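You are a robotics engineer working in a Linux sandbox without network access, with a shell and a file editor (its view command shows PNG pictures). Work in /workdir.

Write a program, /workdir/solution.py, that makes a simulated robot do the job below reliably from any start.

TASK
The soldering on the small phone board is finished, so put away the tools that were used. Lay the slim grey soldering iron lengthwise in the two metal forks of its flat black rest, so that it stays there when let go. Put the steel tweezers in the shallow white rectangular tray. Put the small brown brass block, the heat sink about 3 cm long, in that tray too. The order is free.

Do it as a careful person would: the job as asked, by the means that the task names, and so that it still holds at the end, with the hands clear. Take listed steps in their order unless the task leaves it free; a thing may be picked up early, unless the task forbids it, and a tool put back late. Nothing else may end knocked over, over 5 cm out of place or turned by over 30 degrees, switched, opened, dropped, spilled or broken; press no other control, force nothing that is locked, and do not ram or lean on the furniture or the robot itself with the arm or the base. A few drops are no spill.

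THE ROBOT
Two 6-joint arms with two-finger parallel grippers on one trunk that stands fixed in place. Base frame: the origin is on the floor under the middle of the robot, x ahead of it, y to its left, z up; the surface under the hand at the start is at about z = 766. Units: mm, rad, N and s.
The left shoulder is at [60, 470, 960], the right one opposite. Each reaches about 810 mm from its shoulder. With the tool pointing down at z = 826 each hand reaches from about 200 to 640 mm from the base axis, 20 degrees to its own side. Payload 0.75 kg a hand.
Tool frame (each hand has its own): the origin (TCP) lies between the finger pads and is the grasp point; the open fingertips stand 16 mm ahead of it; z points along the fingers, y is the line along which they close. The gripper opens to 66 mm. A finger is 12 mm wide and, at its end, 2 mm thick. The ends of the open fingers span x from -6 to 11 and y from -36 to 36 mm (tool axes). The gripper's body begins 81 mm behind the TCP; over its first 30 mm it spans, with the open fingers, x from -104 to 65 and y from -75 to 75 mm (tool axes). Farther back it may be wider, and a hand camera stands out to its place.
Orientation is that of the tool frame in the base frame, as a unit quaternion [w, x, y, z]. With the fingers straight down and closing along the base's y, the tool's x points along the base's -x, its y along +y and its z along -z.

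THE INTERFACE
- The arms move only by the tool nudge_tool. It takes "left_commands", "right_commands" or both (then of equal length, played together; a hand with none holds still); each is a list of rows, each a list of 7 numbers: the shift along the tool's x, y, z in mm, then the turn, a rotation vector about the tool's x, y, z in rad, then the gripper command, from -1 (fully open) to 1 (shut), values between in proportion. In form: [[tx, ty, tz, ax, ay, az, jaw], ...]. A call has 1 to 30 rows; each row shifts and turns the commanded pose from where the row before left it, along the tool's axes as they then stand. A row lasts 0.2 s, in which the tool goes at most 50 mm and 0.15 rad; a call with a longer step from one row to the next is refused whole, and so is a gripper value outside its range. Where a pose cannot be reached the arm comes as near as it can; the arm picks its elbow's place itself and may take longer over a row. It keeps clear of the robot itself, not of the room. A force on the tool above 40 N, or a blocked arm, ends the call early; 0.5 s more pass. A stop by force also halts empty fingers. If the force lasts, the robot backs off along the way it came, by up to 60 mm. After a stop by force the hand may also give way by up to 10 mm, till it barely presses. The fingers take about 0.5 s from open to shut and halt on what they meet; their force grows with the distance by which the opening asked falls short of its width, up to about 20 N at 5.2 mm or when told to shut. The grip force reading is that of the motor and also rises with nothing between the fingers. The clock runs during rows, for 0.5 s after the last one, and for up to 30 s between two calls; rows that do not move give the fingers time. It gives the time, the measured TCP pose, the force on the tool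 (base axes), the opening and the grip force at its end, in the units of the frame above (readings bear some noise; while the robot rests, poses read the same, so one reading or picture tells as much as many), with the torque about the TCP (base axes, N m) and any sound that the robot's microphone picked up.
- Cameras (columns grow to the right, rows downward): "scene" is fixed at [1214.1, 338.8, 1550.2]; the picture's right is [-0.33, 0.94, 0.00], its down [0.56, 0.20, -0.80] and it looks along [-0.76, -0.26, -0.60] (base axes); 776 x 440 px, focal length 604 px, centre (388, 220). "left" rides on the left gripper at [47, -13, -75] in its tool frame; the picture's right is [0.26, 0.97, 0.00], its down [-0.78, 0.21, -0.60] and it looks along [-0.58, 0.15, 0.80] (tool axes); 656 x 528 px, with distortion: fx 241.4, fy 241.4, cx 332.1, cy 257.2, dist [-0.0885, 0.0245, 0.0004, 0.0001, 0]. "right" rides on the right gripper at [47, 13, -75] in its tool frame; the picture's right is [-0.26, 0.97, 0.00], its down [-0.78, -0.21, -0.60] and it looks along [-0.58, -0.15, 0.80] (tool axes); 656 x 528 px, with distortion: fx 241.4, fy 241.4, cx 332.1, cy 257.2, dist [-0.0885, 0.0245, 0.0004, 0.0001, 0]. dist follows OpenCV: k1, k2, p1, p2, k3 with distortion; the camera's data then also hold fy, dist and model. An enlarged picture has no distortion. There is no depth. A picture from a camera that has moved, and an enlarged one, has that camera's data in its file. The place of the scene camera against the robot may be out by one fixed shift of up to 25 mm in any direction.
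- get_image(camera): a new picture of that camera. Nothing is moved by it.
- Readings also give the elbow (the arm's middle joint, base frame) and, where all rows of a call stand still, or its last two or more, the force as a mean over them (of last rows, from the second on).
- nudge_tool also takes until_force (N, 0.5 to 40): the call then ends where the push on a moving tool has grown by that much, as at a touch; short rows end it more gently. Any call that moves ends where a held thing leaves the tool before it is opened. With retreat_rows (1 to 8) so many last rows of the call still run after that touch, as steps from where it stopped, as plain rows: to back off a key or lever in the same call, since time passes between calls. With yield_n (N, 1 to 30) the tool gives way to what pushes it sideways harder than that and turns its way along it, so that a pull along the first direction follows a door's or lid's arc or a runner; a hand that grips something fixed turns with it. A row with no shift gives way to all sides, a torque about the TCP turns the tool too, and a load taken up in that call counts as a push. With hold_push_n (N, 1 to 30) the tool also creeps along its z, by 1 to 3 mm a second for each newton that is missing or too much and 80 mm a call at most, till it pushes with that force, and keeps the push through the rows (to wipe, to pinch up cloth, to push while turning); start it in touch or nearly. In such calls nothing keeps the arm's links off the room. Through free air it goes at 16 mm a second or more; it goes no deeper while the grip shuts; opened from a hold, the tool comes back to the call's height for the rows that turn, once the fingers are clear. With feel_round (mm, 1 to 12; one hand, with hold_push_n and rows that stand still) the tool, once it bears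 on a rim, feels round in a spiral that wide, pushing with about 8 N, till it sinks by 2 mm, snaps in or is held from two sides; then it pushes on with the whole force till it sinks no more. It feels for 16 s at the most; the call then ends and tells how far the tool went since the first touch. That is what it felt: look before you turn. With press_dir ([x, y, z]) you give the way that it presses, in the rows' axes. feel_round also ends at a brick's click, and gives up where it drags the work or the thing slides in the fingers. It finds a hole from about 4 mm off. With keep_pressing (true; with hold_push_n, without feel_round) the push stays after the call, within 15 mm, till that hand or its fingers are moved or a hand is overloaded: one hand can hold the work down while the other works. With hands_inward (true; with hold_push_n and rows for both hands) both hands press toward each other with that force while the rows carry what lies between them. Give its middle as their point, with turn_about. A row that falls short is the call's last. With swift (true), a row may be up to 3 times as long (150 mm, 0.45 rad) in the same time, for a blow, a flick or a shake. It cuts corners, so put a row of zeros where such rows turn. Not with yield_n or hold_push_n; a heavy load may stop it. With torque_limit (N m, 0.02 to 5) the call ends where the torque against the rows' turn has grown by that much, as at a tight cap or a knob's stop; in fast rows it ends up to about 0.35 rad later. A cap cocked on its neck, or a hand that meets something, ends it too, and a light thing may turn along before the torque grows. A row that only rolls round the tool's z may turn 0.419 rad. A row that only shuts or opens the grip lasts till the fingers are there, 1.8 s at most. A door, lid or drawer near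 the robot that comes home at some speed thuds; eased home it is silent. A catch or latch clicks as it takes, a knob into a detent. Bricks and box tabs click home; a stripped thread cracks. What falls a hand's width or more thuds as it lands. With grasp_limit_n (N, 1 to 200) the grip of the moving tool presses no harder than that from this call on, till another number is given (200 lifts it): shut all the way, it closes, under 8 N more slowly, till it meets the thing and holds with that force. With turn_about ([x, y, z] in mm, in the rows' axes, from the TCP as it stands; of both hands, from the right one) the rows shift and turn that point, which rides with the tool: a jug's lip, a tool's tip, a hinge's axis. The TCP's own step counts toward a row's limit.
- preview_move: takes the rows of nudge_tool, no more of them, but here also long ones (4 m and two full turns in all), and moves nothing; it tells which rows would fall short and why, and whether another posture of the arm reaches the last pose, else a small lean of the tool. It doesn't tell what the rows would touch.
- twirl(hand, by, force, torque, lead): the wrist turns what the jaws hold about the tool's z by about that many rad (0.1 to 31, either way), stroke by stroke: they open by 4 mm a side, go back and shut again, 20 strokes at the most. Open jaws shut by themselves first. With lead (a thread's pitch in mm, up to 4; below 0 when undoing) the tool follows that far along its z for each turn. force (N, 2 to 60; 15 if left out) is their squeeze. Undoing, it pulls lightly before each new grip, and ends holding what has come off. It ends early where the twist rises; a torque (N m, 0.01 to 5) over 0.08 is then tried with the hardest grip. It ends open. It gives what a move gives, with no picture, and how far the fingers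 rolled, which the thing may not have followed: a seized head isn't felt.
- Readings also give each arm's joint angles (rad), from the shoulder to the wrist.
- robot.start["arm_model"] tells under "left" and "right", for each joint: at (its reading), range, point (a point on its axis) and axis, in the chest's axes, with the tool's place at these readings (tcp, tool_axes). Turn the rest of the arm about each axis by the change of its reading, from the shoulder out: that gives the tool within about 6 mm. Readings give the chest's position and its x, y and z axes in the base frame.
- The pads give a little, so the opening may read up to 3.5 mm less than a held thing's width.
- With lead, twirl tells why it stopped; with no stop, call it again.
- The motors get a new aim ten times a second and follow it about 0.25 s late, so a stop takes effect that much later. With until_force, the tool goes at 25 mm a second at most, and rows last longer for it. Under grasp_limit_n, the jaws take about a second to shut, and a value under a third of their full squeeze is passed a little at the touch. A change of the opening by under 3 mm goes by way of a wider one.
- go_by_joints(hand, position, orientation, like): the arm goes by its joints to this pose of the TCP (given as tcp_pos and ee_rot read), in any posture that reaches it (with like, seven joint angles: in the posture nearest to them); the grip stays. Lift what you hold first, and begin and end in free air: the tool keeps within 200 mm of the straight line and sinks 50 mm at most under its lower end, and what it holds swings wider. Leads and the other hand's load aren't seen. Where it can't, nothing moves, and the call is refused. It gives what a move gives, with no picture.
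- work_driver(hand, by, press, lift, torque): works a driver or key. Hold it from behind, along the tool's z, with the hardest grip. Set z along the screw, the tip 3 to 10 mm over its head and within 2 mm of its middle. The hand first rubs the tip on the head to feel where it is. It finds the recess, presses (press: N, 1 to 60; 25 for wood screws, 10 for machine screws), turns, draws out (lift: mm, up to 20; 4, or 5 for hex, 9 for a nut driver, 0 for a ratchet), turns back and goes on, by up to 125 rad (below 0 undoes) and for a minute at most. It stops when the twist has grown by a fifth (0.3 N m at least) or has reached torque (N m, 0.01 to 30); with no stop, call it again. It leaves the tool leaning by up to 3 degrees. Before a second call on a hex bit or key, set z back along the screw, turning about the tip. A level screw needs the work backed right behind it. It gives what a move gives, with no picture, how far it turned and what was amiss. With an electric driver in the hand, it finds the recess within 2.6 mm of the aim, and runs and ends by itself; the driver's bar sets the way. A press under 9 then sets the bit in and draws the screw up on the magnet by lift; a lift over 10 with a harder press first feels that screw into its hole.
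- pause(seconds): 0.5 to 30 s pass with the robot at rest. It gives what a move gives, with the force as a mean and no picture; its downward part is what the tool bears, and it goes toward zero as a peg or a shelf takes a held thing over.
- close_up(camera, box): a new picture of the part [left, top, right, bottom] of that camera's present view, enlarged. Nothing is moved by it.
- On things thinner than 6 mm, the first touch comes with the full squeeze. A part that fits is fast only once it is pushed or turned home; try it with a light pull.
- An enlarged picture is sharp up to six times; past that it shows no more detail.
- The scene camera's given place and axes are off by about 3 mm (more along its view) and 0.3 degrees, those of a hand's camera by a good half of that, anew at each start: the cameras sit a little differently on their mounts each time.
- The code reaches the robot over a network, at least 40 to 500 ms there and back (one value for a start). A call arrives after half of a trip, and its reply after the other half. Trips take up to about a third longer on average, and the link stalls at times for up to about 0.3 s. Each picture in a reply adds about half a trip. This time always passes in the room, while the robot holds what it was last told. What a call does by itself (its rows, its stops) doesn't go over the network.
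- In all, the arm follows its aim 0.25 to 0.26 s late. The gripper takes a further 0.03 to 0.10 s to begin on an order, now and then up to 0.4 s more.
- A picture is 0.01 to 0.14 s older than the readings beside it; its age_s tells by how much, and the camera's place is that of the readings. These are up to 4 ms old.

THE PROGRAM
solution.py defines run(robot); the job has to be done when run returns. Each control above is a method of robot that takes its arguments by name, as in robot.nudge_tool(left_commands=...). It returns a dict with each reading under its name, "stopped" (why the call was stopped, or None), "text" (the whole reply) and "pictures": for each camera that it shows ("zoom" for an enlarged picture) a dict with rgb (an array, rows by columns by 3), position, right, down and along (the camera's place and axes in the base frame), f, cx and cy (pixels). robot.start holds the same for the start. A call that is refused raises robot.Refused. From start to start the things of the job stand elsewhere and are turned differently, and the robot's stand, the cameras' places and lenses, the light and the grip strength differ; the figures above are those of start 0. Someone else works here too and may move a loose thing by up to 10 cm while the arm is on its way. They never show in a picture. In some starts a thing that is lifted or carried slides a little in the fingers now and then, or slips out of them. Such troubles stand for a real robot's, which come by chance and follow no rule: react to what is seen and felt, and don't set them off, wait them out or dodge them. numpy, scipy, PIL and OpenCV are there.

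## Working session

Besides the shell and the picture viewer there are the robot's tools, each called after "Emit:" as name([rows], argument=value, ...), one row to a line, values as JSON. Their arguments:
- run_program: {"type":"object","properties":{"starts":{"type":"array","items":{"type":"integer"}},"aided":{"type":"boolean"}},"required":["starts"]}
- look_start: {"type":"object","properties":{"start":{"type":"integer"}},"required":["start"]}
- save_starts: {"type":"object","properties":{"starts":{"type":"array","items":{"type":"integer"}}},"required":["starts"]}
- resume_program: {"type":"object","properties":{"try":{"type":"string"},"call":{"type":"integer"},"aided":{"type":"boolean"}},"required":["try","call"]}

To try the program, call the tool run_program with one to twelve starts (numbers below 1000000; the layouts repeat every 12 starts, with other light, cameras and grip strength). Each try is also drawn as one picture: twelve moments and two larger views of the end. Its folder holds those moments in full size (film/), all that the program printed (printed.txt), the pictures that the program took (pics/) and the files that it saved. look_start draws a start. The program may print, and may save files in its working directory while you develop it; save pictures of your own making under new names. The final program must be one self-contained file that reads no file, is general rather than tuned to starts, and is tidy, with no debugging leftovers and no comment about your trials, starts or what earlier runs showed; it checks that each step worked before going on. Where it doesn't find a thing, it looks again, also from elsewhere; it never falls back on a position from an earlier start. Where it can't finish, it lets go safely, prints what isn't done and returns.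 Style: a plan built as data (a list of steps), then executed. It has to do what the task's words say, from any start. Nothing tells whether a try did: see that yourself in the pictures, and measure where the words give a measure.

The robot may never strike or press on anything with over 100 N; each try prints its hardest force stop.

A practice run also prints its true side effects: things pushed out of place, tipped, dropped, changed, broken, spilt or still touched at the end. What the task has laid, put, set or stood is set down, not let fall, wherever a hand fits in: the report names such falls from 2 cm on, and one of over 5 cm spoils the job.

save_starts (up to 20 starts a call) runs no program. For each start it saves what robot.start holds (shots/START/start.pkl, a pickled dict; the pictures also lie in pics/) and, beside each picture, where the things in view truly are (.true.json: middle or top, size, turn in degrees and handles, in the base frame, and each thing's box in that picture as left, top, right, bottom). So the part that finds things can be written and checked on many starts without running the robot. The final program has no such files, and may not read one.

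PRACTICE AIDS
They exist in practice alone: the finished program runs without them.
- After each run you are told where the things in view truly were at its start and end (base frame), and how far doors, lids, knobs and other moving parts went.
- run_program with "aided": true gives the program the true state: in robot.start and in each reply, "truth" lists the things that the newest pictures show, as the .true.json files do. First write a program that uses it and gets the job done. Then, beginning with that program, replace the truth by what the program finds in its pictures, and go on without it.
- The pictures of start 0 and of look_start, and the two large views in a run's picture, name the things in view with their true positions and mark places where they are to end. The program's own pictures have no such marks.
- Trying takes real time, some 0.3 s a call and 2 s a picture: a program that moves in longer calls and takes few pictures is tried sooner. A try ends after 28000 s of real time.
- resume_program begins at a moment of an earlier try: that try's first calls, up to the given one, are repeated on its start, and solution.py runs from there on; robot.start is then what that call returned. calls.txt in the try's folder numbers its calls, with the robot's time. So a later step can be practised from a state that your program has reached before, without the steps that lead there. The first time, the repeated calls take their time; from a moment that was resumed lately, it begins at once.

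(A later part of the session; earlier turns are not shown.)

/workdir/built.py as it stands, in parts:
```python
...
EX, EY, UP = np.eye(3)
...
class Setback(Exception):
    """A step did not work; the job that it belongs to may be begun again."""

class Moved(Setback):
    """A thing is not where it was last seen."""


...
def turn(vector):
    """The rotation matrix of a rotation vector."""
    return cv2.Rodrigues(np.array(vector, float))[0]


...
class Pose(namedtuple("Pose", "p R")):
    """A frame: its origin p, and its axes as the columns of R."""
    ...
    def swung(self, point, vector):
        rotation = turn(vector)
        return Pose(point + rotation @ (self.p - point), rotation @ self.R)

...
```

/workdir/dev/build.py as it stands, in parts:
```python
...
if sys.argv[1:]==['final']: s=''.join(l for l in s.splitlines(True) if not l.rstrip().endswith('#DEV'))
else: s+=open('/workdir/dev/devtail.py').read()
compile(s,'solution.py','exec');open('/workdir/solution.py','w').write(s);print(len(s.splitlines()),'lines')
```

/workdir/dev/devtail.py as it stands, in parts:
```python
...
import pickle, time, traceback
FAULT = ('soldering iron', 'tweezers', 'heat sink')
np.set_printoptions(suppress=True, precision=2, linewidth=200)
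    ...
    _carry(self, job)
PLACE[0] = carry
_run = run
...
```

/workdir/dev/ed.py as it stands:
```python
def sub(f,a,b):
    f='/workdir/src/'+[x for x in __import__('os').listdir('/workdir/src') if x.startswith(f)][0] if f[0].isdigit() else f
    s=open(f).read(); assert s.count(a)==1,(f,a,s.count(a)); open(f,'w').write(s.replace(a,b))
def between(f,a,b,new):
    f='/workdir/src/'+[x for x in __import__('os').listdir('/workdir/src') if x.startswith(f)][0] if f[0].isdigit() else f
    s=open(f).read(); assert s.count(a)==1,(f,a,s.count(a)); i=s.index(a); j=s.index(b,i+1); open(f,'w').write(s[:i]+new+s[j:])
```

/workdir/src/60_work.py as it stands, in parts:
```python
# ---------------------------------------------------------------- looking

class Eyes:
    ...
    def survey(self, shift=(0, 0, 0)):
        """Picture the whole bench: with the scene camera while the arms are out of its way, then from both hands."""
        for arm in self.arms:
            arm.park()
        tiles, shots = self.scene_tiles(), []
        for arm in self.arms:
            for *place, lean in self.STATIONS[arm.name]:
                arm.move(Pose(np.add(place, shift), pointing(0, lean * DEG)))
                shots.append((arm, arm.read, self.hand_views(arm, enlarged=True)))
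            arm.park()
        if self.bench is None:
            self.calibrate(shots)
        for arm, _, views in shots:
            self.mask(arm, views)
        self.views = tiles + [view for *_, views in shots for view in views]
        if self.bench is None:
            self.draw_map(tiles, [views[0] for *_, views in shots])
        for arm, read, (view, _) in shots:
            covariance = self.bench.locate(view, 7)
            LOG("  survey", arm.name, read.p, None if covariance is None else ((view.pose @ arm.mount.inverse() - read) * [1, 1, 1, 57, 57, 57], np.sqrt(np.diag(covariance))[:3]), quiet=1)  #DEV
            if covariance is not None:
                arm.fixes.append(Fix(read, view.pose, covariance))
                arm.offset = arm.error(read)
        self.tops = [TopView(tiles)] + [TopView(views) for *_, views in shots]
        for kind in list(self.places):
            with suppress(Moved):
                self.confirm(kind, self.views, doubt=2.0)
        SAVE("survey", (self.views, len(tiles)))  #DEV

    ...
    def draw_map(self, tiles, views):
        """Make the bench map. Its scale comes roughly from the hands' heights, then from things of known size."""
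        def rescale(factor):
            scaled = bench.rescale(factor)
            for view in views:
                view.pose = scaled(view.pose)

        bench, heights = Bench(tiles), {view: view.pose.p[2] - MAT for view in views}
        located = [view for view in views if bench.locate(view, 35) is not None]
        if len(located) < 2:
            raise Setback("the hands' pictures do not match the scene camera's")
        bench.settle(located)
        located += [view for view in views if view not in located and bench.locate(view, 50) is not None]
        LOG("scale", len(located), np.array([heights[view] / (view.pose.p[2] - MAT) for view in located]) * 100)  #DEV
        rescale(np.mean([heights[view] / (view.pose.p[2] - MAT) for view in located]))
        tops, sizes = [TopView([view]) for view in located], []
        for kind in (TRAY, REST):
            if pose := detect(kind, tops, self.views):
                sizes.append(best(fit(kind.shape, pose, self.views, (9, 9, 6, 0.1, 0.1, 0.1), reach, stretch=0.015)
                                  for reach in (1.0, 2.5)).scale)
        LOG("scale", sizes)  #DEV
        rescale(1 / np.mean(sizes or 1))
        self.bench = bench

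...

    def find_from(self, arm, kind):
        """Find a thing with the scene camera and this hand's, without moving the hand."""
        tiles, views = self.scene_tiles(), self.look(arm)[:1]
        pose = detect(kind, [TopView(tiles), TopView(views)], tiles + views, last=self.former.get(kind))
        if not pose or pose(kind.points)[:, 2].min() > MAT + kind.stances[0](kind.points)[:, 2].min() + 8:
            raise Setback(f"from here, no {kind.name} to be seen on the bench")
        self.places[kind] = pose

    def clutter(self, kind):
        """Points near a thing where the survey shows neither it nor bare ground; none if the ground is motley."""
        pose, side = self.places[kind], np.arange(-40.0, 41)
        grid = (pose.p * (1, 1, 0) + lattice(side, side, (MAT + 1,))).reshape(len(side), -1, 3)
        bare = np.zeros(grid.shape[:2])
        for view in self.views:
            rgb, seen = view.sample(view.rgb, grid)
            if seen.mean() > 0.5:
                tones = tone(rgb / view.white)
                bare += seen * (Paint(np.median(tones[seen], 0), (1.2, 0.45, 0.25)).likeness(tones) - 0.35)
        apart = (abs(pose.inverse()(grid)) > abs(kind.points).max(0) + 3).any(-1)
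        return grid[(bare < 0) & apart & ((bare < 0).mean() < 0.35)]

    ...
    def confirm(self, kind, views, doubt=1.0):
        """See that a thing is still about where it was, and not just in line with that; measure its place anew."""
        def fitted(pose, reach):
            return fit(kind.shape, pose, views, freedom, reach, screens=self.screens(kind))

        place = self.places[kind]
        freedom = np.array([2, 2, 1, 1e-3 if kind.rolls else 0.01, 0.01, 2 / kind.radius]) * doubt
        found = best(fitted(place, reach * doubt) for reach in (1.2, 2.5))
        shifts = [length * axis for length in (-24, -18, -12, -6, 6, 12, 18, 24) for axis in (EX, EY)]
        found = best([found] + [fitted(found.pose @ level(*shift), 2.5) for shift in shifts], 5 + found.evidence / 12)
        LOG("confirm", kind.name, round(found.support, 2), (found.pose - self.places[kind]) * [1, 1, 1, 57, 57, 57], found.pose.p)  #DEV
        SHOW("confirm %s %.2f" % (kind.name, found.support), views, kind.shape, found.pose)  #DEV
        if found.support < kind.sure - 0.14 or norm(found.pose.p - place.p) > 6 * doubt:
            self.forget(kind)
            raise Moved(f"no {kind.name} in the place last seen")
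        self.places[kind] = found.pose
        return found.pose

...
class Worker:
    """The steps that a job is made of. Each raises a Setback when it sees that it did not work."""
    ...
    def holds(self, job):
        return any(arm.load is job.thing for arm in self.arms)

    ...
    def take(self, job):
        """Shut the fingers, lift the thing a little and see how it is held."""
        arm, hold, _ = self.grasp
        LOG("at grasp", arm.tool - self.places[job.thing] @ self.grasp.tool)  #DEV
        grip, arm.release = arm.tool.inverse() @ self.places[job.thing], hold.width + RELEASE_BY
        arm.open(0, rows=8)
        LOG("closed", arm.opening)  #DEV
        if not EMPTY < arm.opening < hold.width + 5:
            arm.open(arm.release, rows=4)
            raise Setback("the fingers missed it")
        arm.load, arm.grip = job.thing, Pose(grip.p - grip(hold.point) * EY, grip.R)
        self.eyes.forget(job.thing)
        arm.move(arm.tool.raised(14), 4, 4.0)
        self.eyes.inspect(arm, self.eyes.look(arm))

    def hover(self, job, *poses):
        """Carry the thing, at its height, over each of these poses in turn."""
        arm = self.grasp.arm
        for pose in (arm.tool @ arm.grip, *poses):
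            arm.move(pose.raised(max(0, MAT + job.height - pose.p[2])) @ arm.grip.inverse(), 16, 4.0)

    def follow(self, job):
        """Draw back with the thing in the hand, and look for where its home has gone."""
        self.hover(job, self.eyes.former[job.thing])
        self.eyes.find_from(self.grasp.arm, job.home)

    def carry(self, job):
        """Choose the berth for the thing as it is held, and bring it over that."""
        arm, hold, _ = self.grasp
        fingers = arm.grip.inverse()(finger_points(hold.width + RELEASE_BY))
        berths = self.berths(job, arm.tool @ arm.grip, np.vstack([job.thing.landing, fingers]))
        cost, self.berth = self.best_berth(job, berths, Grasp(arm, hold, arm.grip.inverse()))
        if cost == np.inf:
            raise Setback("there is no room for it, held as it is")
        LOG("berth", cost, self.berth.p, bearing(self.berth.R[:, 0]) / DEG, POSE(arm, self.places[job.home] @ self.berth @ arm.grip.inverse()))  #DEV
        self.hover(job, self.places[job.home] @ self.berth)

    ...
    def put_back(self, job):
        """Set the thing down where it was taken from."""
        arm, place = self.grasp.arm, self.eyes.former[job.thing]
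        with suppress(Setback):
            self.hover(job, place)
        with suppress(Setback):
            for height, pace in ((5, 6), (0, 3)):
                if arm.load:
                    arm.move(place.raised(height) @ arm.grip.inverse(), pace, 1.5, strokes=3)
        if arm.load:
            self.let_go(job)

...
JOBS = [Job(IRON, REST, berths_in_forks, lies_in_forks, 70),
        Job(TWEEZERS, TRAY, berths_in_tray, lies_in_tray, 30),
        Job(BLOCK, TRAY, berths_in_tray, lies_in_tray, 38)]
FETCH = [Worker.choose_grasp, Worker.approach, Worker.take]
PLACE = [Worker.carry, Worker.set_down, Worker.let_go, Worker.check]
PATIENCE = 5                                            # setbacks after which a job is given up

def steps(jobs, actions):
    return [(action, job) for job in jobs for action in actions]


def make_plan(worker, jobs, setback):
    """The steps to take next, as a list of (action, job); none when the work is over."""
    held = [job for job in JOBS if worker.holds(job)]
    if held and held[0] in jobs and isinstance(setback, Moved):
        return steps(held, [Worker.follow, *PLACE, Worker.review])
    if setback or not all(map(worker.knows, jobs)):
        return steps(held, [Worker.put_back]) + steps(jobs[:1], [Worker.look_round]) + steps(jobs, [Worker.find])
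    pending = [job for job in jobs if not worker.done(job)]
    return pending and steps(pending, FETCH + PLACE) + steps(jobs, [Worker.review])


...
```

```bash
cd /workdir; awk '/FAULT \(carry tweez/{f=1} f' runs/018_start93/log.txt | grep -v "survey \|stroke\|rough\|confirm iron\|confirm sold\|confirm heat\|STEP find" | cut -c1-190 | head -95
```

```text
159 371s FAULT (carry tweezers) 11 15
160 377s     TRUTH steel tweezers (461. 213. 779. 158.)
160 377s STOP injected chest axes: [[1.0, 0.0, 0.0], [0.0, 1.0, 0.0], [0.0, 0.0, 1.0]]
161 380s SETBACK it slipped out of the fingers
161 380s STEP look_round soldering iron
187 422s confirm tray 0.8 [-0.01  0.04  0.02  0.    0.03  0.03] [456.93 210.37 767.79]
187 422s detect tweezers 0.669 [454.22 204.5  776.79]@-113.6,[ 3.4 23.6]
187 422s STEP choose_grasp tweezers
187 422s grasp left ((9 0 0) [0. 1. 0.] 11. 2. 0.6) 13.325 [451.98 199.6  791.32] yaw 68 z [-0. -0. -1.] span 471 q [-0.6   0.84  1.36  0.04  0.93 -1.78]
187 422s STEP approach tweezers
191 461s   locate left [454.1 206.6 828.8] ([ 0.27  0.21 -0.02 -0.24  0.15 -0.07] [0.99 1.92 0.35])
192 461s confirm tweezers 0.67 [ 0.05  0.45 -0.6  -0.06  0.08  0.04] [454.27 204.94 776.19]
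196 469s   locate left [454.6 206.8 805. ] ([ 0.4   0.1  -0.17  0.42 -0.22 -0.01] [1.19 3.35 0.51])
197 469s confirm tweezers 0.7 [-0.21 -0.25 -0.01 -0.08  0.08 -0.04] [454.06 204.69 776.18]
200 475s   locate left [454.5 206.7 793.1] ([-0.71 -0.63  0.71  1.1  -0.42 -0.05] [1.3  2.56 0.57])
201 475s confirm tweezers 0.75 [ 0.22 -0.08  0.32 -0.09  0.11  0.18] [454.28 204.61 776.5 ]
203 481s STEP take tweezers
203 481s at grasp [-0.46 -0.03 -0.74 -0.    0.    0.  ]
204 484s     TRUTH steel tweezers (457. 214. 779. 153.)
204 484s     TRUTH parts tray (459. 218. 770. -90.)
204 484s     TRUTH parts tray (459. 218. 774. -88.)
204 484s closed 1.3
205 487s     TRUTH steel tweezers (456. 215. 788. 153.)
206 489s     TRUTH steel tweezers (457. 214. 791. 153.)
207 489s   locate left [453.4 206.3 801.9] ([-0.4  -0.76  0.56  1.17 -0.26  0.1 ] [1.01 1.83 0.52])
208 489s inspect tweezers 0.52 (11 16 25 14 14 7 17 2 15 15 10) [-0.83  0.56 -6.66 -0.03 -1.42 -0.45] [452.81 205.2  795.82] opening 1.3
208 489s STEP carry tweezers
208 489s FAULT belief
208 489s berth 9.679 [ 1.44  1.8  15.2 ] -148.722 [440.53 183.7  789.  ] yaw -57 z [ 0.37  0.15 -0.92] span 434 q [-0.8   0.78  1.54  0.61  0.72 -0.21]
209 494s     TRUTH steel tweezers (456. 214. 794. 153.)
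210 501s     TRUTH steel tweezers (453. 206. 792. 111.)
211 508s     TRUTH steel tweezers (451. 192. 794. 40.)
212 512s     TRUTH steel tweezers (451. 189. 794. 28.)
212 512s STEP set_down tweezers
213 512s   locate left [442.6 187.3 805. ] None
214 512s inspect tweezers 0.49 (27 45 44 45 -4 47 -4 26 47 -10 27) [ 0.54 -0.79  3.84 -0.15  1.91 -1.04] [448.1  180.05 794.93] opening 1.3
214 512s confirm tray 0.37 [ 5.98 25.19 -5.34 -1.42  0.6  -0.35] [450.91 205.55 762.45]
214 512s SETBACK no tray in the place last seen
214 512s STEP follow tweezers
215 516s     TRUTH steel tweezers (451. 189. 798. 28.)
216 523s     TRUTH steel tweezers (452. 198. 796. 70.)
217 530s     TRUTH steel tweezers (456. 212. 797. 140.)
218 534s     TRUTH steel tweezers (456. 215. 798. 151.)
219 534s     TRUTH steel tweezers (457. 215. 798. 151.)
225 534s   locate left [453.  207.1 808.3] ([-0.02 -0.71  0.6   0.44 -0.16  0.11] [0.93 1.43 0.44])
226 534s detect tray 0.547 [372.84 188.42 761.19]@93.1,[-4.63 12.47]
226 534s STEP carry tweezers
226 534s berth 8.907 [-0.99 -3.77 11.67] 29.111 [374.49 193.12 782.48] yaw -59 z [ 0.18  0.07 -0.98] span 396 q [-0.8   0.68  1.72  0.32  0.67  0.02]
227 553s     TRUTH steel tweezers (456. 214. 799. 151.)
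228 560s     TRUTH steel tweezers (429. 207. 798. 102.)
229 566s     TRUTH steel tweezers (387. 198. 800. 31.)
230 570s     TRUTH steel tweezers (383. 196. 800. 26.)
230 570s STEP set_down tweezers
231 570s     TRUTH steel tweezers (383. 197. 800. 26.)
231 570s   locate left [377.7 197.4 811.2] ([-1.37  2.24  0.06 -1.55 -0.37 -0.15] [6.47 2.31 2.48])
232 570s inspect tweezers 0.52 (52 55 55 56 22 33 25 31 44 26 26) [-0.24 -0.04 -0.   -0.01 -0.03  0.03] [379.57 187.53 801.48] opening 1.3
232 570s confirm tray 0.21 [-4.08 12.93  0.72 -0.07 -1.11 -0.15] [368.76 201.34 761.91]
232 570s SETBACK no tray in the place last seen
232 570s STEP follow tweezers
234 582s     TRUTH steel tweezers (411. 203. 797. 73.)
235 588s     TRUTH steel tweezers (453. 213. 797. 145.)
236 591s     TRUTH steel tweezers (456. 214. 795. 152.)
237 593s     TRUTH steel tweezers (457. 215. 797. 152.)
244 593s   locate left [453.4 207.2 807.4] ([-0.53 -1.31  0.85  1.11 -0.33  0.12] [1.03 1.66 0.56])
245 593s detect tray 0.544 [372.72 191.63 760.58]@93.1,[-4.62 12.6 ]
245 593s STEP carry tweezers
245 593s berth 8.39 [-0.69 -2.98 11.67] 29.27 [373.55 196.81 782.01] yaw -59 z [ 0.18  0.07 -0.98] span 394 q [-0.8   0.68  1.72  0.32  0.67  0.01]
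246 617s     TRUTH steel tweezers (456. 215. 798. 151.)
247 624s     TRUTH steel tweezers (428. 209. 797. 103.)
248 630s     TRUTH steel tweezers (384. 201. 798. 31.)
249 633s     TRUTH steel tweezers (381. 202. 798. 26.)
249 633s STEP set_down tweezers
250 633s     TRUTH steel tweezers (381. 202. 799. 26.)
250 633s   locate left [375.4 202.8 809.7] None
251 633s inspect tweezers 0.51 (51 55 55 55 23 37 15 28 45 28 24) [-0.33 -0.04 -0.02 -0.01  0.13  0.03] [377.36 192.8  799.98] opening 1.3
251 633s confirm tray 0.2 [-4.89 26.42 -0.8   0.18 -0.06  0.32] [367.83 218.04 759.78]
251 633s SETBACK no tray in the place last seen
251 633s STEP follow tweezers
252 639s     TRUTH steel tweezers (381. 201. 799. 26.)
253 646s     TRUTH steel tweezers (409. 206. 796. 73.)
254 652s     TRUTH steel tweezers (453. 214. 796. 145.)
255 655s     TRUTH steel tweezers (457. 215. 796. 151.)
257 655s     TRUTH steel tweezers (457. 214. 796. 151.)
260 655s     TRUTH steel tweezers (457. 214. 797. 151.)
262 655s   locate left [453.  206.4 807.2] ([ 0.03 -0.87  0.54  0.95 -0.14  0.07] [0.94 1.43 0.46])
263 655s detect tray 0.533 [372.52 191.36 760.55]@-87.1,[  4.33 -12.44]
263 655s STEP carry tweezers
263 655s berth 8.673 [ 1.09  0.15 11.72] -150.655 [370.43 196.26 782.67] yaw -59 z [ 0.18  0.08 -0.98] span 392 q [-0.81  0.67  1.73  0.33  0.67  0.  ]
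264 676s     TRUTH steel tweezers (456. 214. 798. 151.)
265 683s     TRUTH steel tweezers (429. 207. 798. 103.)
266 689s     TRUTH steel tweezers (383. 200. 800. 31.)
267 692s     TRUTH steel tweezers (379. 200. 799. 26.)
267 692s STEP set_down tweezers
268 692s   locate left [373.1 200.9 809.9] ([-0.89 -1.03 -0.48  0.86 -0.9   0.45] [7.42 5.2  3.26])
269 692s     TRUTH steel tweezers (378. 200. 799. 26.)
```

```bash
cd /workdir && f() { grep -v "survey \|stroke\|rough\|STEP find\|locate" runs/018_start$1/log.txt | grep -B$3 -A$4 -m1 "$2" | cut -c1-170; echo; }; f 94 "SETBACK it does not lie" 5 7; f 95 "SETBACK it does not lie well in the iron" 16 9;  f 95 "SETBACK it does not lie well in the tray" 16 9; f 96 "SETBACK from here" 4 1; f 97 "SETBACK from here" 4 1; grep -A22 -m1 "STEP follow sold" runs/018_start97/log.txt | grep -v "stroke\|TRUTH"| cut -c1-170
```

```text
313 757s check True [-31.23  -0.16  23.97]@7.6,[ 0.97 -3.61]
313 757s STEP review tweezers
314 757s confirm tray 0.75 [-0.1   2.24 -1.06  0.43  0.06 -0.12] [458.88 183.5  767.06]
314 757s confirm tweezers 0.81 [-1.47  3.09  1.09 -0.13 -0.35 -1.39] [455.02 181.29 777.94]
314 757s check False [ 2.49 -3.58 10.91]@32.1,[-0.08 -3.03]
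314 757s SETBACK it does not lie well in the tray
314 757s STEP look_round soldering iron
332 786s confirm tray 0.71 [ 0.16 -2.81  1.47 -0.23  0.85  0.21] [459.04 180.68 768.54]
332 786s confirm iron rest 0.64 [-0.07  0.04 -0.11 -0.38 -0.09 -0.33] [459.6  -99.51 786.85]
332 786s confirm soldering iron 0.73 [ 0.05  0.32 -0.36 -0.07 -0.28 -0.26] [429.17 -85.99 807.61]
332 786s confirm tweezers 0.57 [-0.07  1.87 -1.4   0.32  0.12  0.37] [454.95 183.16 776.54]
332 786s confirm heat sink 0.58 [ 0.21 -0.71  0.51 -0.44 -0.19 -0.48] [469.55 208.89 774.44]
332 786s END real 1919.174 cpu 527.629

147 314s inspect soldering iron 0.66 (50 55 56 55 33 40 27 40 55 56 55) [ 0.58  0.19  0.11 -0.07 -4.22 -0.92] [476.96  17.97 805.9 ] opening 11.8
147 314s confirm iron rest 0.64 [-0.28  0.44 -0.37 -0.52  0.24  0.09] [504.72   5.86 782.26]
148 320s     TRUTH soldering iron (479. 5. 807. -123.)
149 322s     TRUTH soldering iron (480. 4. 807. -124.)
149 322s     TRUTH iron rest (495. -3. 803. 149.)
150 324s     TRUTH iron rest (495. -3. 803. 150.)
150 324s at berth [-0.51 -0.86 -1.69 -0.    0.   -0.  ]
150 324s STEP let_go soldering iron
151 327s     TRUTH soldering iron (479. 8. 807. -119.)
151 327s     TRUTH iron rest (495. -2. 803. 149.)
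151 327s opened 21.2 21.2
152 330s     TRUTH soldering iron (478. 7. 806. -117.)
152 330s STEP check soldering iron
154 330s confirm iron rest 0.6 [-0.36  1.42 -2.23 -2.36 -0.03 -0.26] [504.36   7.29 780.03]
154 330s confirm soldering iron 0.68 [-1.43  1.03  4.52 -1.83 -2.67  6.77] [475.27  18.47 806.62]
154 330s check False [-28.42  -2.63  28.65]@6.7,[ 3.43 17.67]
154 330s SETBACK it does not lie well in the iron rest
154 330s STEP look_round soldering iron
178 366s confirm tray 0.78 [ 0.01  0.05 -0.02 -0.   -0.02  0.01] [506.35 282.43 767.73]
178 366s confirm tweezers 0.73 [ 0.02  0.06 -0.04 -0.07 -0.45 -0.09] [452.77 211.07 774.47]
178 366s confirm heat sink 0.71 [-0.01  0.01 -0.01 -0.15  0.12  0.01] [595.75 190.04 773.75]
178 366s confirm iron rest 0.67 [ 1.23 -3.82  5.61 -1.23 -0.38 -0.54] [505.59   3.47 785.64]
178 366s confirm soldering iron 0.74 [-0.21  0.27  0.35  0.57  1.37  0.16] [475.33  18.2  806.69]
178 366s STEP choose_grasp tweezers
178 366s grasp left ((0 0 0) [0. 1. 0.] 11. 2. 0.) 6.265 [452.16 206.43 788.51] yaw -98 z [ 0.01  0.09 -1.  ] span 497 q [-0.66  0.92  1.22  0.16  1.07  1.06]
178 366s STEP approach tweezers

303 661s     TRUTH steel tweezers (511. 268. 777. 105.)
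304 663s     TRUTH steel tweezers (513. 268. 779. 107.)
305 663s     TRUTH steel tweezers (512. 268. 779. 106.)
306 663s     TRUTH steel tweezers (511. 268. 779. 105.)
306 663s inspect tweezers 0.69 (85 89 87 88 68 88 59 92 87 89 87) [ 6.97  0.41  1.06 -0.09  1.95 -0.63] [504.68 287.85 779.35] opening 8.
306 663s confirm tray 0.79 [ 0.06 -0.21  0.41  0.12  0.09  0.01] [506.37 281.83 768.51]
307 669s     TRUTH steel tweezers (514. 262. 777. 105.)
308 671s     TRUTH steel tweezers (515. 262. 777. 108.)
308 671s at berth [-0.48  0.24 -0.5  -0.   -0.    0.  ]
308 671s STEP let_go tweezers
309 673s     TRUTH steel tweezers (514. 263. 777. 115.)
309 673s opened 19. 19.
310 677s STEP check tweezers
312 677s confirm tray 0.8 [-0.11  0.32 -0.69 -0.18  0.03 -0.05] [506.25 282.15 767.83]
312 677s confirm tweezers 0.78 [ 2.42 -5.92  6.37 -7.64 -5.25 -0.67] [509.9  275.44 782.37]
312 677s check False [-9.46 -4.58 15.29]@-151.1,[10.41 56.33]
312 677s SETBACK it does not lie well in the tray
312 677s STEP look_round soldering iron
336 716s confirm heat sink 0.7 [-0.06 -0.02 -0.09 -0.08  0.07  0.16] [595.76 190.05 773.7 ]
336 716s confirm iron rest 0.68 [-0.02 -0.05 -0.02 -0.    0.01 -0.03] [505.58   3.45 785.67]
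336 716s confirm soldering iron 0.74 [ 0.02 -0.05  0.03 -0.02 -0.04  0.01] [475.3   18.29 806.57]
336 716s confirm tray 0.76 [ 0.11  0.27 -0.17  0.15 -0.11  0.03] [506.36 282.42 767.66]
336 716s confirm tweezers 0.64 [ 1.29 -0.84 -1.14 -0.17 -0.83 -0.02] [512.1  272.39 782.31]
336 716s STEP choose_grasp tweezers
336 716s grasp left ((-10 0 0) [0. 0. 1.] 11. 2. 0.667) 6.149 [508.61 278.75 794.77] yaw -61 z [ 0.04 -0.08 -1.  ] span 487 q [-0.43  0.88  1.27  0.01  0.94  0.74]
336 716s STEP approach tweezers

101 230s     TRUTH soldering iron (421. -72. 840. -125.)
102 236s     TRUTH soldering iron (383. -42. 836. -102.)
103 239s     TRUTH soldering iron (380. -38. 836. -100.)
109 239s detect iron rest 0.231 [465.82 -59.22 807.75]@-33.1,[ 2.43 -3.53]
109 239s SETBACK from here, no iron rest to be seen on the bench
109 239s STEP put_back soldering iron

222 621s     TRUTH steel tweezers (449. 190. 804. 151.)
223 627s     TRUTH steel tweezers (450. 208. 804. -91.)
225 627s     TRUTH steel tweezers (450. 208. 805. -91.)
229 627s detect tray 0.436 [375.59 214.89 768.92]@89.7,[ 0.25 32.73]
229 627s SETBACK from here, no tray to be seen on the bench
229 627s STEP put_back tweezers

89 236s STEP follow soldering iron
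97 251s   locate right [350.3 -51.8 849.4] ([-0.45  0.22  0.84  0.15 -0.07 -0.  ] [2.37 1.33 1.42])
98 251s   rough iron rest 0.2 [436.59 -92.51 777.13]@-30.1,[2.99 6.98]
98 251s   rough iron rest 0.418 [454.16 -61.97 781.65]@-29.3,[2.62 1.05]
98 251s   rough iron rest 0.15 [279.79 -87.46 790.75]@-90.4,[-0.59 -4.33]
98 251s   rough iron rest 0.418 [455.92 -60.87 785.29]@-29.1,[3.21 1.52]
98 251s   rough iron rest 0.417 [453.03 -62.71 779.29]@-29.5,[2.17 0.86]
98 251s   rough iron rest 0.418 [460.39 -57.28 795.45]@-28.1,[5.66 1.68]
98 251s   rough iron rest 0.429 [463.14 -55.18 801.2 ]@-27.8,[6.69 1.66]
98 251s detect iron rest 0.463 [454.11 -63.04 786.21]@150.2,[-4.64 -7.15]
98 251s STEP carry soldering iron
98 251s berth 1.855 [-29.    0.   23.1] 0. [473.45 -79.21 818.64] yaw -209 z [ 0.35  0.02 -0.94] span 526 q [ 0.83  0.97  1.04 -0.28  0.9  -1.57]
```

```bash
cd /workdir/dev && python3 - <<'E'
from ed import *
between('60','    def find_from(self, arm, kind):','    def clutter(','')
between('60','    def follow(self, job):','    def carry(','')
between('10','class Moved(Setback):','# ------','')
sub('60','with suppress(Moved):','with suppress(Setback):')
sub('60','raise Moved(','raise Setback(')
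sub('60','''    held = [job for job in JOBS if worker.holds(job)]
    if held and held[0] in jobs and isinstance(setback, Moved):
        return steps(held, [Worker.follow, *PLACE, Worker.review])
    if setback or not all(map(worker.knows, jobs)):
''','''    if setback or not all(map(worker.knows, jobs)):
        held = filter(worker.holds, JOBS)
''')
sub('60','''FETCH = [Worker.choose_grasp, Worker.approach, Worker.take]
PLACE = [Worker.carry, Worker.set_down, Worker.let_go, Worker.check]
''','''PUT_AWAY = [Worker.choose_grasp, Worker.approach, Worker.take,
            Worker.carry, Worker.set_down, Worker.let_go, Worker.check]
''')
sub('60','steps(pending, FETCH + PLACE)','steps(pending, PUT_AWAY)')
sub('60','''    def hover(self, job, *poses):
        """Carry the thing, at its height, over each of these poses in turn."""
        arm = self.grasp.arm
        for pose in (arm.tool @ arm.grip, *poses):''','''    def hover(self, job, goal):
        """Lift the thing to its carrying height, and bring it over the goal."""
        arm = self.grasp.arm
        for pose in (arm.tool @ arm.grip, goal):''')
sub('60','''        arm.load, arm.grip = job.thing, Pose(grip.p - grip(hold.point) * EY, grip.R)
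''','''        point, across = grip(hold.point), grip.R @ hold.across
        squared = grip.swung(point, np.cross(across, EY) * np.sign(across[1]))
        arm.load, arm.grip = job.thing, Pose(squared.p - point * EY, squared.R)
''')
sub('/workdir/dev/devtail.py','PLACE[0] = carry','PUT_AWAY[3] = carry')
sub('/workdir/dev/devtail.py',"FAULT = ('soldering iron', 'tweezers', 'heat sink')","FAULT = ()")
E
cd /workdir; python3 dev/build.py; sed -n '/^def make_plan/,$p' src/60_work.py
```

```text
1553 lines
def make_plan(worker, jobs, setback):
    """The steps to take next, as a list of (action, job); none when the work is over."""
    if setback or not all(map(worker.knows, jobs)):
        held = filter(worker.holds, JOBS)
        return steps(held, [Worker.put_back]) + steps(jobs[:1], [Worker.look_round]) + steps(jobs, [Worker.find])
    pending = [job for job in jobs if not worker.done(job)]
    return pending and steps(pending, PUT_AWAY) + steps(jobs, [Worker.review])


def execute(worker, plan, setbacks):
    """Take the plan's steps. Gives the setback that ended it early, if any."""
    for action, job in plan:
        try:
            LOG("STEP", action.__name__, job.thing.name)  #DEV
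            action(worker, job)
        except (Setback, worker.robot.Refused) as setback:
            print(f"Setback with the {job.thing.name}, at {action.__name__}: {setback}")
            LOG("SETBACK", str(setback))  #DEV
            setbacks[job] += 1
            return setback
    return None


def run(robot):
    worker, setbacks, setback = Worker(robot), Counter(), None
    for _ in range(2 * PATIENCE * len(JOBS)):
        plan = make_plan(worker, [job for job in JOBS if setbacks[job] < PATIENCE], setback)
        if not plan:
            break
        setback = execute(worker, plan, setbacks)
    execute(worker, steps(filter(worker.holds, JOBS), [Worker.put_back]), setbacks)
    for arm in worker.arms:
        with suppress(Setback):
            if arm.load:
                arm.open(arm.release, rows=8)
            arm.park()
    for job in JOBS:
        print("Done:" if worker.done(job) else "NOT done:", f"the {job.thing.name} into the {job.home.name}")
```

Emit:
run_program(starts=[99,100,101,102,107,104], aided=true)

```text
start 99: the program ran to its end; ended at 633 s after 237 calls; force stops 0; side effects: none; picture: runs/019_start99/film.png
truly, at the start (base frame, mm): soldering iron middle [366.0, -87.0, 776.0], turned -23.0 degrees; iron rest top [447.0, -102.0, 804.0], turned 153.0 degrees; steel tweezers middle [411.0, 99.0, 775.0], turned 173.0 degrees; parts tray top [460.0, 170.0, 770.0], turned -92.0 degrees; brass heat sink middle [610.0, 57.0, 774.0], turned 83.0 degrees; hot air wand middle [382.0, 331.0, 902.0], turned -96.0 degrees; tweezer leaf middle [402.0, 101.0, 775.0], turned to -0.0 degrees (shut 0.0, open 10.0); iron rest middle [459.0, -107.0, 801.0], turned -117.0 degrees; red test plug middle [380.0, 282.0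, 811.0], turned -99.0 degrees; sim holder middle [400.0, 24.0, 772.0], turned -83.0 degrees; dirty usb cable middle [454.0, -167.0, 771.0]; black test plug middle [371.0, 292.0, 805.0], turned -99.0 degrees; phone main board middle [422.0, 33.0, 771.0], turned -83.0 degrees; parts tray middle [460.0, 170.0, 774.0], turned -90.0 degrees; shield can middle [424.0, 16.0, 772.0], turned -83.0 degrees; round opening pick middle [445.0, -200.0, 770.0], turned -90.0 degrees
truly, at the end (base frame, mm): soldering iron middle [433.0, -92.0, 807.0], turned -115.0 degrees; iron rest top [446.0, -100.0, 804.0], turned 152.0 degrees; steel tweezers middle [461.0, 174.0, 775.0], turned -149.0 degrees; parts tray top [460.0, 170.0, 770.0], turned -92.0 degrees; brass heat sink middle [620.0, -4.0, 774.0], turned 84.0 degrees; hot air wand middle [382.0, 331.0, 902.0], turned -96.0 degrees; red test plug middle [380.0, 282.0, 811.0], turned -99.0 degrees; black test plug middle [371.0, 292.0, 805.0], turned -99.0 degrees; glue cap middle [334.0, -309.0, 767.0], turned -93.0 degrees; meter range dial middle [424.0, 293.0, 802.0], turned to -0.0 degrees (shut -120.0, open 120.0); meter max button middle [458.0, 262.0, 802.0], slid to -0.0 (shut 0.0, open 2.0); glue tube middle [392.0, -312.0, 775.0], turned -93.0 degrees; black usb-c plug middle [411.0, -288.0, 763.0], turned -85.0 degrees; gold usb-c plug middle [388.0, -347.0, 763.0], turned -96.0 degrees; meter hold button middle [466.0, 313.0, 798.0], slid to -0.0 (shut 0.0, open 2.0); round opening pick middle [445.0, -200.0, 770.0], turned -90.0 degrees
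truly, parts that move: tweezer leaf turns from 0 (shut) to 10 (open) degrees: -0 at the start, -0 to 10.5 on the way, -0 at the end; iron temperature knob turns from -120 (shut) to 120 (open) degrees: 0 at the start, 0 to 0 on the way, 0 at the end; meter range dial turns from -120 (shut) to 120 (open) degrees: -0 at the start, -0 to -0 on the way, -0 at the end; air flow knob turns from -120 (shut) to 120 (open) degrees: -120 at the start, -120 to -120 on the way, -120 at the end; meter max button slides from 0 (shut) to 2 (open) mm: -0 at the start, -0 to -0 on the way, -0 at the end; meter hold button slides from 0 (shut) to 2 (open) mm: -0 at the start, -0 to -0 on the way, -0 at the end
Setback with the heat sink, at approach: no heat sink in the place last seen
Setback with the heat sink, at take: the fingers missed it
Setback with the heat sink, at choose_grasp: no hand can bring it to the tray
Setback with the heat sink, at choose_grasp: no hand can bring it to the tray
Setback with the heat sink, at choose_grasp: no hand can bring it to the tray
Done: the soldering iron into the iron rest
Done: the tweezers into the tray
NOT done: the heat sink into the tray

start 100: the program ran to its end; ended at 364 s after 149 calls; force stops 0; side effects: none; picture: runs/019_start100/film.png
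truly, at the start (base frame, mm): soldering iron middle [362.0, -36.0, 776.0], turned -27.0 degrees; iron rest top [446.0, -51.0, 803.0], turned 150.0 degrees; steel tweezers middle [411.0, 148.0, 775.0], turned 173.0 degrees; parts tray top [460.0, 220.0, 770.0], turned -92.0 degrees; brass heat sink middle [592.0, 126.0, 774.0], turned 161.0 degrees; hot air wand middle [382.0, 381.0, 902.0], turned -96.0 degrees; red test plug middle [381.0, 332.0, 811.0], turned -99.0 degrees; black test plug middle [371.0, 342.0, 805.0], turned -99.0 degrees; meter range dial middle [424.0, 343.0, 802.0], turned to -0.0 degrees (shut -120.0, open 120.0); meter max button middle [458.0, 312.0, 802.0], slid to -0.0 (shut 0.0, open 2.0); tweezer leaf middle [402.0, 150.0, 775.0], turned to -0.0 degrees (shut 0.0, open 10.0); parts tray middle [460.0, 220.0, 774.0], turned -90.0 degrees; iron temperature knob middle [351.0, 462.0, 849.0], turned to 0.0 degrees (shut -120.0, open 120.0); meter hold button middle [466.0, 363.0, 798.0], slid to -0.0 (shut 0.0, open 2.0); multimeter middle [457.0, 336.0, 781.0], turned -99.0 degrees; iron rest middle [458.0, -58.0, 800.0], turned -119.0 degrees
truly, at the end (base frame, mm): soldering iron middle [431.0, -41.0, 806.0], turned -117.0 degrees; iron rest top [446.0, -51.0, 803.0], turned 150.0 degrees; steel tweezers middle [464.0, 219.0, 775.0], turned 152.0 degrees; parts tray top [460.0, 220.0, 770.0], turned -92.0 degrees; brass heat sink middle [476.0, 186.0, 776.0], turned 170.0 degrees; hot air wand middle [382.0, 381.0, 902.0], turned -96.0 degrees; red test plug middle [381.0, 332.0, 811.0], turned -99.0 degrees; black test plug middle [371.0, 342.0, 805.0], turned -99.0 degrees; glue cap middle [334.0, -259.0, 767.0], turned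 -93.0 degrees; glue tube middle [392.0, -262.0, 775.0], turned -93.0 degrees; cable tag middle [395.0, -245.0, 762.0], turned -90.0 degrees; meter range dial middle [424.0, 343.0, 802.0], turned to -0.0 degrees (shut -120.0, open 120.0); gold usb-c plug middle [388.0, -297.0, 763.0], turned -96.0 degrees; black usb-c plug middle [411.0, -238.0, 763.0], turned -86.0 degrees; meter max button middle [458.0, 312.0, 802.0], slid to -0.0 (shut 0.0, open 2.0); charging port board middle [392.0, -318.0, 760.0], turned -90.0 degrees
truly, parts that move: meter range dial turns from -120 (shut) to 120 (open) degrees: -0 at the start, -0 to -0 on the way, -0 at the end; meter max button slides from 0 (shut) to 2 (open) mm: -0 at the start, -0 to -0 on the way, -0 at the end; tweezer leaf turns from 0 (shut) to 10 (open) degrees: -0 at the start, -0 to 10.5 on the way, -0 at the end; iron temperature knob turns from -120 (shut) to 120 (open) degrees: 0 at the start, 0 to 0 on the way, 0 at the end; meter hold button slides from 0 (shut) to 2 (open) mm: -0 at the start, -0 to -0 on the way, -0 at the end; uv torch button slides from 0 (shut) to 2 (open) mm: -0 at the start, -0 to -0 on the way, -0 at the end
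Done: the soldering iron into the iron rest
Done: the tweezers into the tray
Done: the heat sink into the tray

start 101: the program ran to its end; ended at 373 s after 156 calls; force stops 0; side effects: none; picture: runs/019_start101/film.png
truly, at the start (base frame, mm): soldering iron middle [364.0, -36.0, 776.0], turned -25.0 degrees; iron rest top [445.0, -53.0, 803.0], turned 148.0 degrees; steel tweezers middle [411.0, 148.0, 775.0], turned 172.0 degrees; parts tray top [460.0, 220.0, 770.0], turned -92.0 degrees; brass heat sink middle [519.0, 127.0, 774.0], turned -52.0 degrees; iron rest middle [456.0, -60.0, 800.0], turned -121.0 degrees; dirty usb cable middle [454.0, -117.0, 771.0]; round opening pick middle [445.0, -150.0, 770.0], turned -90.0 degrees; red backing film middle [465.0, -140.0, 770.0], turned -90.0 degrees; hot air wand middle [382.0, 381.0, 902.0], turned -96.0 degrees; uv torch button middle [520.0, -177.0, 786.0], slid to -0.0 (shut 0.0, open 2.0); brown usb-c plug middle [495.0, -168.0, 769.0], turned -76.0 degrees; black usb-c plug middle [411.0, -238.0, 763.0], turned -86.0 degrees; steel spudger middle [498.0, -259.0, 804.0], turned 121.0 degrees; red test plug middle [381.0, 332.0, 811.0], turned -99.0 degrees; cable tag middle [395.0, -245.0, 762.0], turned -90.0 degrees
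truly, at the end (base frame, mm): soldering iron middle [431.0, -43.0, 806.0], turned -120.0 degrees; iron rest top [445.0, -54.0, 802.0], turned 148.0 degrees; steel tweezers middle [462.0, 224.0, 775.0], turned -149.0 degrees; parts tray top [460.0, 220.0, 770.0], turned -92.0 degrees; brass heat sink middle [441.0, 184.0, 776.0], turned -11.0 degrees; hot air wand middle [382.0, 381.0, 902.0], turned -96.0 degrees; red test plug middle [381.0, 332.0, 811.0], turned -99.0 degrees; black test plug middle [371.0, 342.0, 805.0], turned -99.0 degrees; glue cap middle [334.0, -259.0, 767.0], turned -93.0 degrees; glue tube middle [392.0, -262.0, 775.0], turned -93.0 degrees; cable tag middle [395.0, -245.0, 762.0], turned -90.0 degrees; meter range dial middle [424.0, 343.0, 802.0], turned to -0.0 degrees (shut -120.0, open 120.0); gold usb-c plug middle [388.0, -297.0, 763.0], turned -96.0 degrees; black usb-c plug middle [411.0, -238.0, 763.0], turned -86.0 degrees; meter max button middle [458.0, 312.0, 802.0], slid to -0.0 (shut 0.0, open 2.0); charging port board middle [392.0, -318.0, 760.0], turned -90.0 degrees
truly, parts that move: uv torch button slides from 0 (shut) to 2 (open) mm: -0 at the start, -0 to -0 on the way, -0 at the end; iron temperature knob turns from -120 (shut) to 120 (open) degrees: 0 at the start, 0 to 0 on the way, 0 at the end; meter range dial turns from -120 (shut) to 120 (open) degrees: -0 at the start, -0 to -0 on the way, -0 at the end; tweezer leaf turns from 0 (shut) to 10 (open) degrees: -0 at the start, -0 to 10.5 on the way, -0 at the end; meter max button slides from 0 (shut) to 2 (open) mm: -0 at the start, -0 to -0 on the way, -0 at the end; meter hold button slides from 0 (shut) to 2 (open) mm: -0 at the start, -0 to -0 on the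 way, -0 at the end
Done: the soldering iron into the iron rest
Done: the tweezers into the tray
Done: the heat sink into the tray

start 102: the program ran to its end; ended at 457 s after 214 calls; force stops 0; side effects: none; picture: runs/019_start102/film.png
truly, at the start (base frame, mm): soldering iron middle [416.0, -37.0, 776.0], turned -23.0 degrees; iron rest top [497.0, -49.0, 804.0], turned 153.0 degrees; steel tweezers middle [461.0, 149.0, 775.0], turned 173.0 degrees; parts tray top [510.0, 220.0, 770.0], turned -92.0 degrees; brass heat sink middle [674.0, 128.0, 774.0], turned -158.0 degrees; hot air wand middle [432.0, 381.0, 902.0], turned -96.0 degrees; tweezer leaf middle [452.0, 151.0, 775.0], turned to -0.0 degrees (shut 0.0, open 10.0); red test plug middle [430.0, 332.0, 811.0], turned -99.0 degrees; black test plug middle [421.0, 342.0, 805.0], turned -99.0 degrees; sim holder middle [450.0, 74.0, 772.0], turned -83.0 degrees; phone main board middle [472.0, 83.0, 771.0], turned -83.0 degrees; parts tray middle [510.0, 220.0, 774.0], turned -90.0 degrees; meter max button middle [508.0, 312.0, 802.0], slid to -0.0 (shut 0.0, open 2.0); meter range dial middle [474.0, 343.0, 802.0], turned to -0.0 degrees (shut -120.0, open 120.0); multimeter middle [507.0, 336.0, 781.0], turned -99.0 degrees; wire offcut middle [598.0, 173.0, 771.0], turned -90.0 degrees
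truly, at the end (base frame, mm): soldering iron middle [483.0, -41.0, 807.0], turned -110.0 degrees; iron rest top [497.0, -49.0, 804.0], turned 153.0 degrees; steel tweezers middle [517.0, 221.0, 775.0], turned 150.0 degrees; parts tray top [512.0, 219.0, 770.0], turned -92.0 degrees; brass heat sink middle [506.0, 255.0, 773.0], turned -74.0 degrees; hot air wand middle [432.0, 381.0, 902.0], turned -96.0 degrees; glue cap middle [384.0, -259.0, 767.0], turned -93.0 degrees; red test plug middle [430.0, 332.0, 811.0], turned -99.0 degrees; black test plug middle [421.0, 342.0, 805.0], turned -99.0 degrees; glue tube middle [442.0, -262.0, 775.0], turned -93.0 degrees; gold usb-c plug middle [438.0, -297.0, 763.0], turned -96.0 degrees; charging port board middle [442.0, -318.0, 760.0], turned -90.0 degrees; black usb-c plug middle [461.0, -238.0, 763.0], turned -86.0 degrees; meter range dial middle [474.0, 343.0, 802.0], turned to -0.0 degrees (shut -120.0, open 120.0); meter max button middle [508.0, 312.0, 802.0], slid to -0.0 (shut 0.0, open 2.0); sim holder middle [450.0, 74.0, 772.0], turned -83.0 degrees
truly, parts that move: tweezer leaf turns from 0 (shut) to 10 (open) degrees: -0 at the start, -0 to 10.5 on the way, -0 at the end; meter max button slides from 0 (shut) to 2 (open) mm: -0 at the start, -0 to -0 on the way, -0 at the end; meter range dial turns from -120 (shut) to 120 (open) degrees: -0 at the start, -0 to -0 on the way, -0 at the end; iron temperature knob turns from -120 (shut) to 120 (open) degrees: 0 at the start, 0 to 0 on the way, 0 at the end; air flow knob turns from -120 (shut) to 120 (open) degrees: -120 at the start, -120 to -120 on the way, -120 at the end; uv torch button slides from 0 (shut) to 2 (open) mm: -0 at the start, -0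 to -0 on the way, -0 at the end; meter hold button slides from 0 (shut) to 2 (open) mm: -0 at the start, -0 to -0 on the way, -0 at the end
Setback with the heat sink, at approach: no heat sink in the place last seen
Done: the soldering iron into the iron rest
Done: the tweezers into the tray
Done: the heat sink into the tray

start 107: the program ran to its end; ended at 441 s after 201 calls; force stops 0; side effects: none; picture: runs/019_start107/film.png
truly, at the start (base frame, mm): soldering iron middle [412.0, 15.0, 776.0], turned -27.0 degrees; iron rest top [496.0, -4.0, 803.0], turned 150.0 degrees; steel tweezers middle [461.0, 198.0, 775.0], turned 173.0 degrees; parts tray top [510.0, 270.0, 770.0], turned -92.0 degrees; brass heat sink middle [600.0, 178.0, 774.0], turned 147.0 degrees; hot air wand middle [432.0, 431.0, 902.0], turned -96.0 degrees; red test plug middle [431.0, 382.0, 811.0], turned -99.0 degrees; black test plug middle [421.0, 392.0, 805.0], turned -99.0 degrees; meter range dial middle [474.0, 393.0, 802.0], turned to -0.0 degrees (shut -120.0, open 120.0); meter max button middle [508.0, 362.0, 802.0], slid to -0.0 (shut 0.0, open 2.0); meter hold button middle [516.0, 413.0, 798.0], slid to -0.0 (shut 0.0, open 2.0); iron temperature knob middle [401.0, 512.0, 849.0], turned to 0.0 degrees (shut -120.0, open 120.0); multimeter middle [507.0, 386.0, 781.0], turned -99.0 degrees; glue cap middle [384.0, -209.0, 767.0], turned -93.0 degrees; parts tray middle [510.0, 270.0, 774.0], turned -90.0 degrees; round opening pick middle [495.0, -100.0, 770.0], turned -90.0 degrees
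truly, at the end (base frame, mm): soldering iron middle [481.0, 9.0, 807.0], turned -118.0 degrees; iron rest top [496.0, -2.0, 803.0], turned 150.0 degrees; steel tweezers middle [516.0, 268.0, 775.0], turned 149.0 degrees; parts tray top [510.0, 270.0, 770.0], turned -92.0 degrees; brass heat sink middle [504.0, 305.0, 773.0], turned -154.0 degrees; hot air wand middle [432.0, 431.0, 902.0], turned -96.0 degrees; glue cap middle [384.0, -209.0, 767.0], turned -93.0 degrees; red test plug middle [431.0, 382.0, 811.0], turned -99.0 degrees; black test plug middle [421.0, 392.0, 805.0], turned -99.0 degrees; glue tube middle [442.0, -212.0, 775.0], turned -93.0 degrees; gold usb-c plug middle [438.0, -247.0, 763.0], turned -96.0 degrees; charging port board middle [442.0, -268.0, 760.0], turned -90.0 degrees; black usb-c plug middle [461.0, -188.0, 763.0], turned -86.0 degrees; meter range dial middle [474.0, 393.0, 802.0], turned to -0.0 degrees (shut -120.0, open 120.0); sim holder middle [450.0, 124.0, 772.0], turned -83.0 degrees; iron temperature knob middle [401.0, 512.0, 849.0], turned to 0.0 degrees (shut -120.0, open 120.0)
truly, parts that move: meter range dial turns from -120 (shut) to 120 (open) degrees: -0 at the start, -0 to -0 on the way, -0 at the end; meter max button slides from 0 (shut) to 2 (open) mm: -0 at the start, -0 to -0 on the way, -0 at the end; meter hold button slides from 0 (shut) to 2 (open) mm: -0 at the start, -0 to -0 on the way, -0 at the end; iron temperature knob turns from -120 (shut) to 120 (open) degrees: 0 at the start, 0 to 0 on the way, 0 at the end; tweezer leaf turns from 0 (shut) to 10 (open) degrees: -0 at the start, -0 to 10.5 on the way, -0 at the end; uv torch button slides from 0 (shut) to 2 (open) mm: -0 at the start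, -0 to -0 on the way, -0 at the end
Setback with the heat sink, at take: the fingers missed it
Done: the soldering iron into the iron rest
Done: the tweezers into the tray
Done: the heat sink into the tray

start 104: the program ran to its end; ended at 451 s after 190 calls; force stops 0; side effects: none; picture: runs/019_start104/film.png
truly, at the start (base frame, mm): soldering iron middle [416.0, -37.0, 776.0], turned -23.0 degrees; iron rest top [497.0, -51.0, 804.0], turned 153.0 degrees; steel tweezers middle [461.0, 149.0, 775.0], turned 172.0 degrees; parts tray top [510.0, 220.0, 770.0], turned -92.0 degrees; brass heat sink middle [568.0, 121.0, 774.0], turned -51.0 degrees; hot air wand middle [432.0, 381.0, 902.0], turned -96.0 degrees; red test plug middle [430.0, 332.0, 811.0], turned -99.0 degrees; black test plug middle [421.0, 342.0, 805.0], turned -99.0 degrees; glue cap middle [384.0, -259.0, 767.0], turned -93.0 degrees; meter range dial middle [474.0, 343.0, 802.0], turned to -0.0 degrees (shut -120.0, open 120.0); meter max button middle [508.0, 312.0, 802.0], slid to -0.0 (shut 0.0, open 2.0); round opening pick middle [495.0, -150.0, 770.0], turned -90.0 degrees; tweezer leaf middle [452.0, 151.0, 775.0], turned to -0.0 degrees (shut 0.0, open 10.0); iron rest middle [509.0, -57.0, 801.0], turned -116.0 degrees; dirty usb cable middle [504.0, -117.0, 771.0]; iron temperature knob middle [401.0, 463.0, 849.0], turned to 0.0 degrees (shut -120.0, open 120.0)
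truly, at the end (base frame, mm): soldering iron middle [482.0, -41.0, 807.0], turned -111.0 degrees; iron rest top [497.0, -49.0, 804.0], turned 153.0 degrees; steel tweezers middle [515.0, 218.0, 775.0], turned 150.0 degrees; parts tray top [510.0, 220.0, 770.0], turned -92.0 degrees; brass heat sink middle [527.0, 187.0, 776.0], turned -11.0 degrees; hot air wand middle [432.0, 381.0, 902.0], turned -96.0 degrees; red test plug middle [430.0, 332.0, 811.0], turned -99.0 degrees; black test plug middle [421.0, 342.0, 805.0], turned -99.0 degrees; glue cap middle [384.0, -259.0, 767.0], turned -93.0 degrees; glue tube middle [442.0, -262.0, 775.0], turned -93.0 degrees; meter range dial middle [474.0, 343.0, 802.0], turned to -0.0 degrees (shut -120.0, open 120.0); gold usb-c plug middle [438.0, -297.0, 763.0], turned -96.0 degrees; black usb-c plug middle [461.0, -238.0, 763.0], turned -86.0 degrees; meter max button middle [508.0, 312.0, 802.0], slid to -0.0 (shut 0.0, open 2.0); charging port board middle [442.0, -318.0, 760.0], turned -90.0 degrees; tweezer leaf middle [508.0, 224.0, 775.0], turned to -0.0 degrees (shut 0.0, open 10.0)
truly, parts that move: meter range dial turns from -120 (shut) to 120 (open) degrees: -0 at the start, -0 to -0 on the way, -0 at the end; meter max button slides from 0 (shut) to 2 (open) mm: -0 at the start, -0 to -0 on the way, -0 at the end; tweezer leaf turns from 0 (shut) to 10 (open) degrees: -0 at the start, -0 to 10.5 on the way, -0 at the end; iron temperature knob turns from -120 (shut) to 120 (open) degrees: 0 at the start, 0 to 0 on the way, 0 at the end; uv torch button slides from 0 (shut) to 2 (open) mm: -0 at the start, -0 to -0 on the way, -0 at the end; meter hold button slides from 0 (shut) to 2 (open) mm: -0 at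 the start, -0 to -0 on the way, -0 at the end
Done: the soldering iron into the iron rest
Done: the tweezers into the tray
Done: the heat sink into the tray
```

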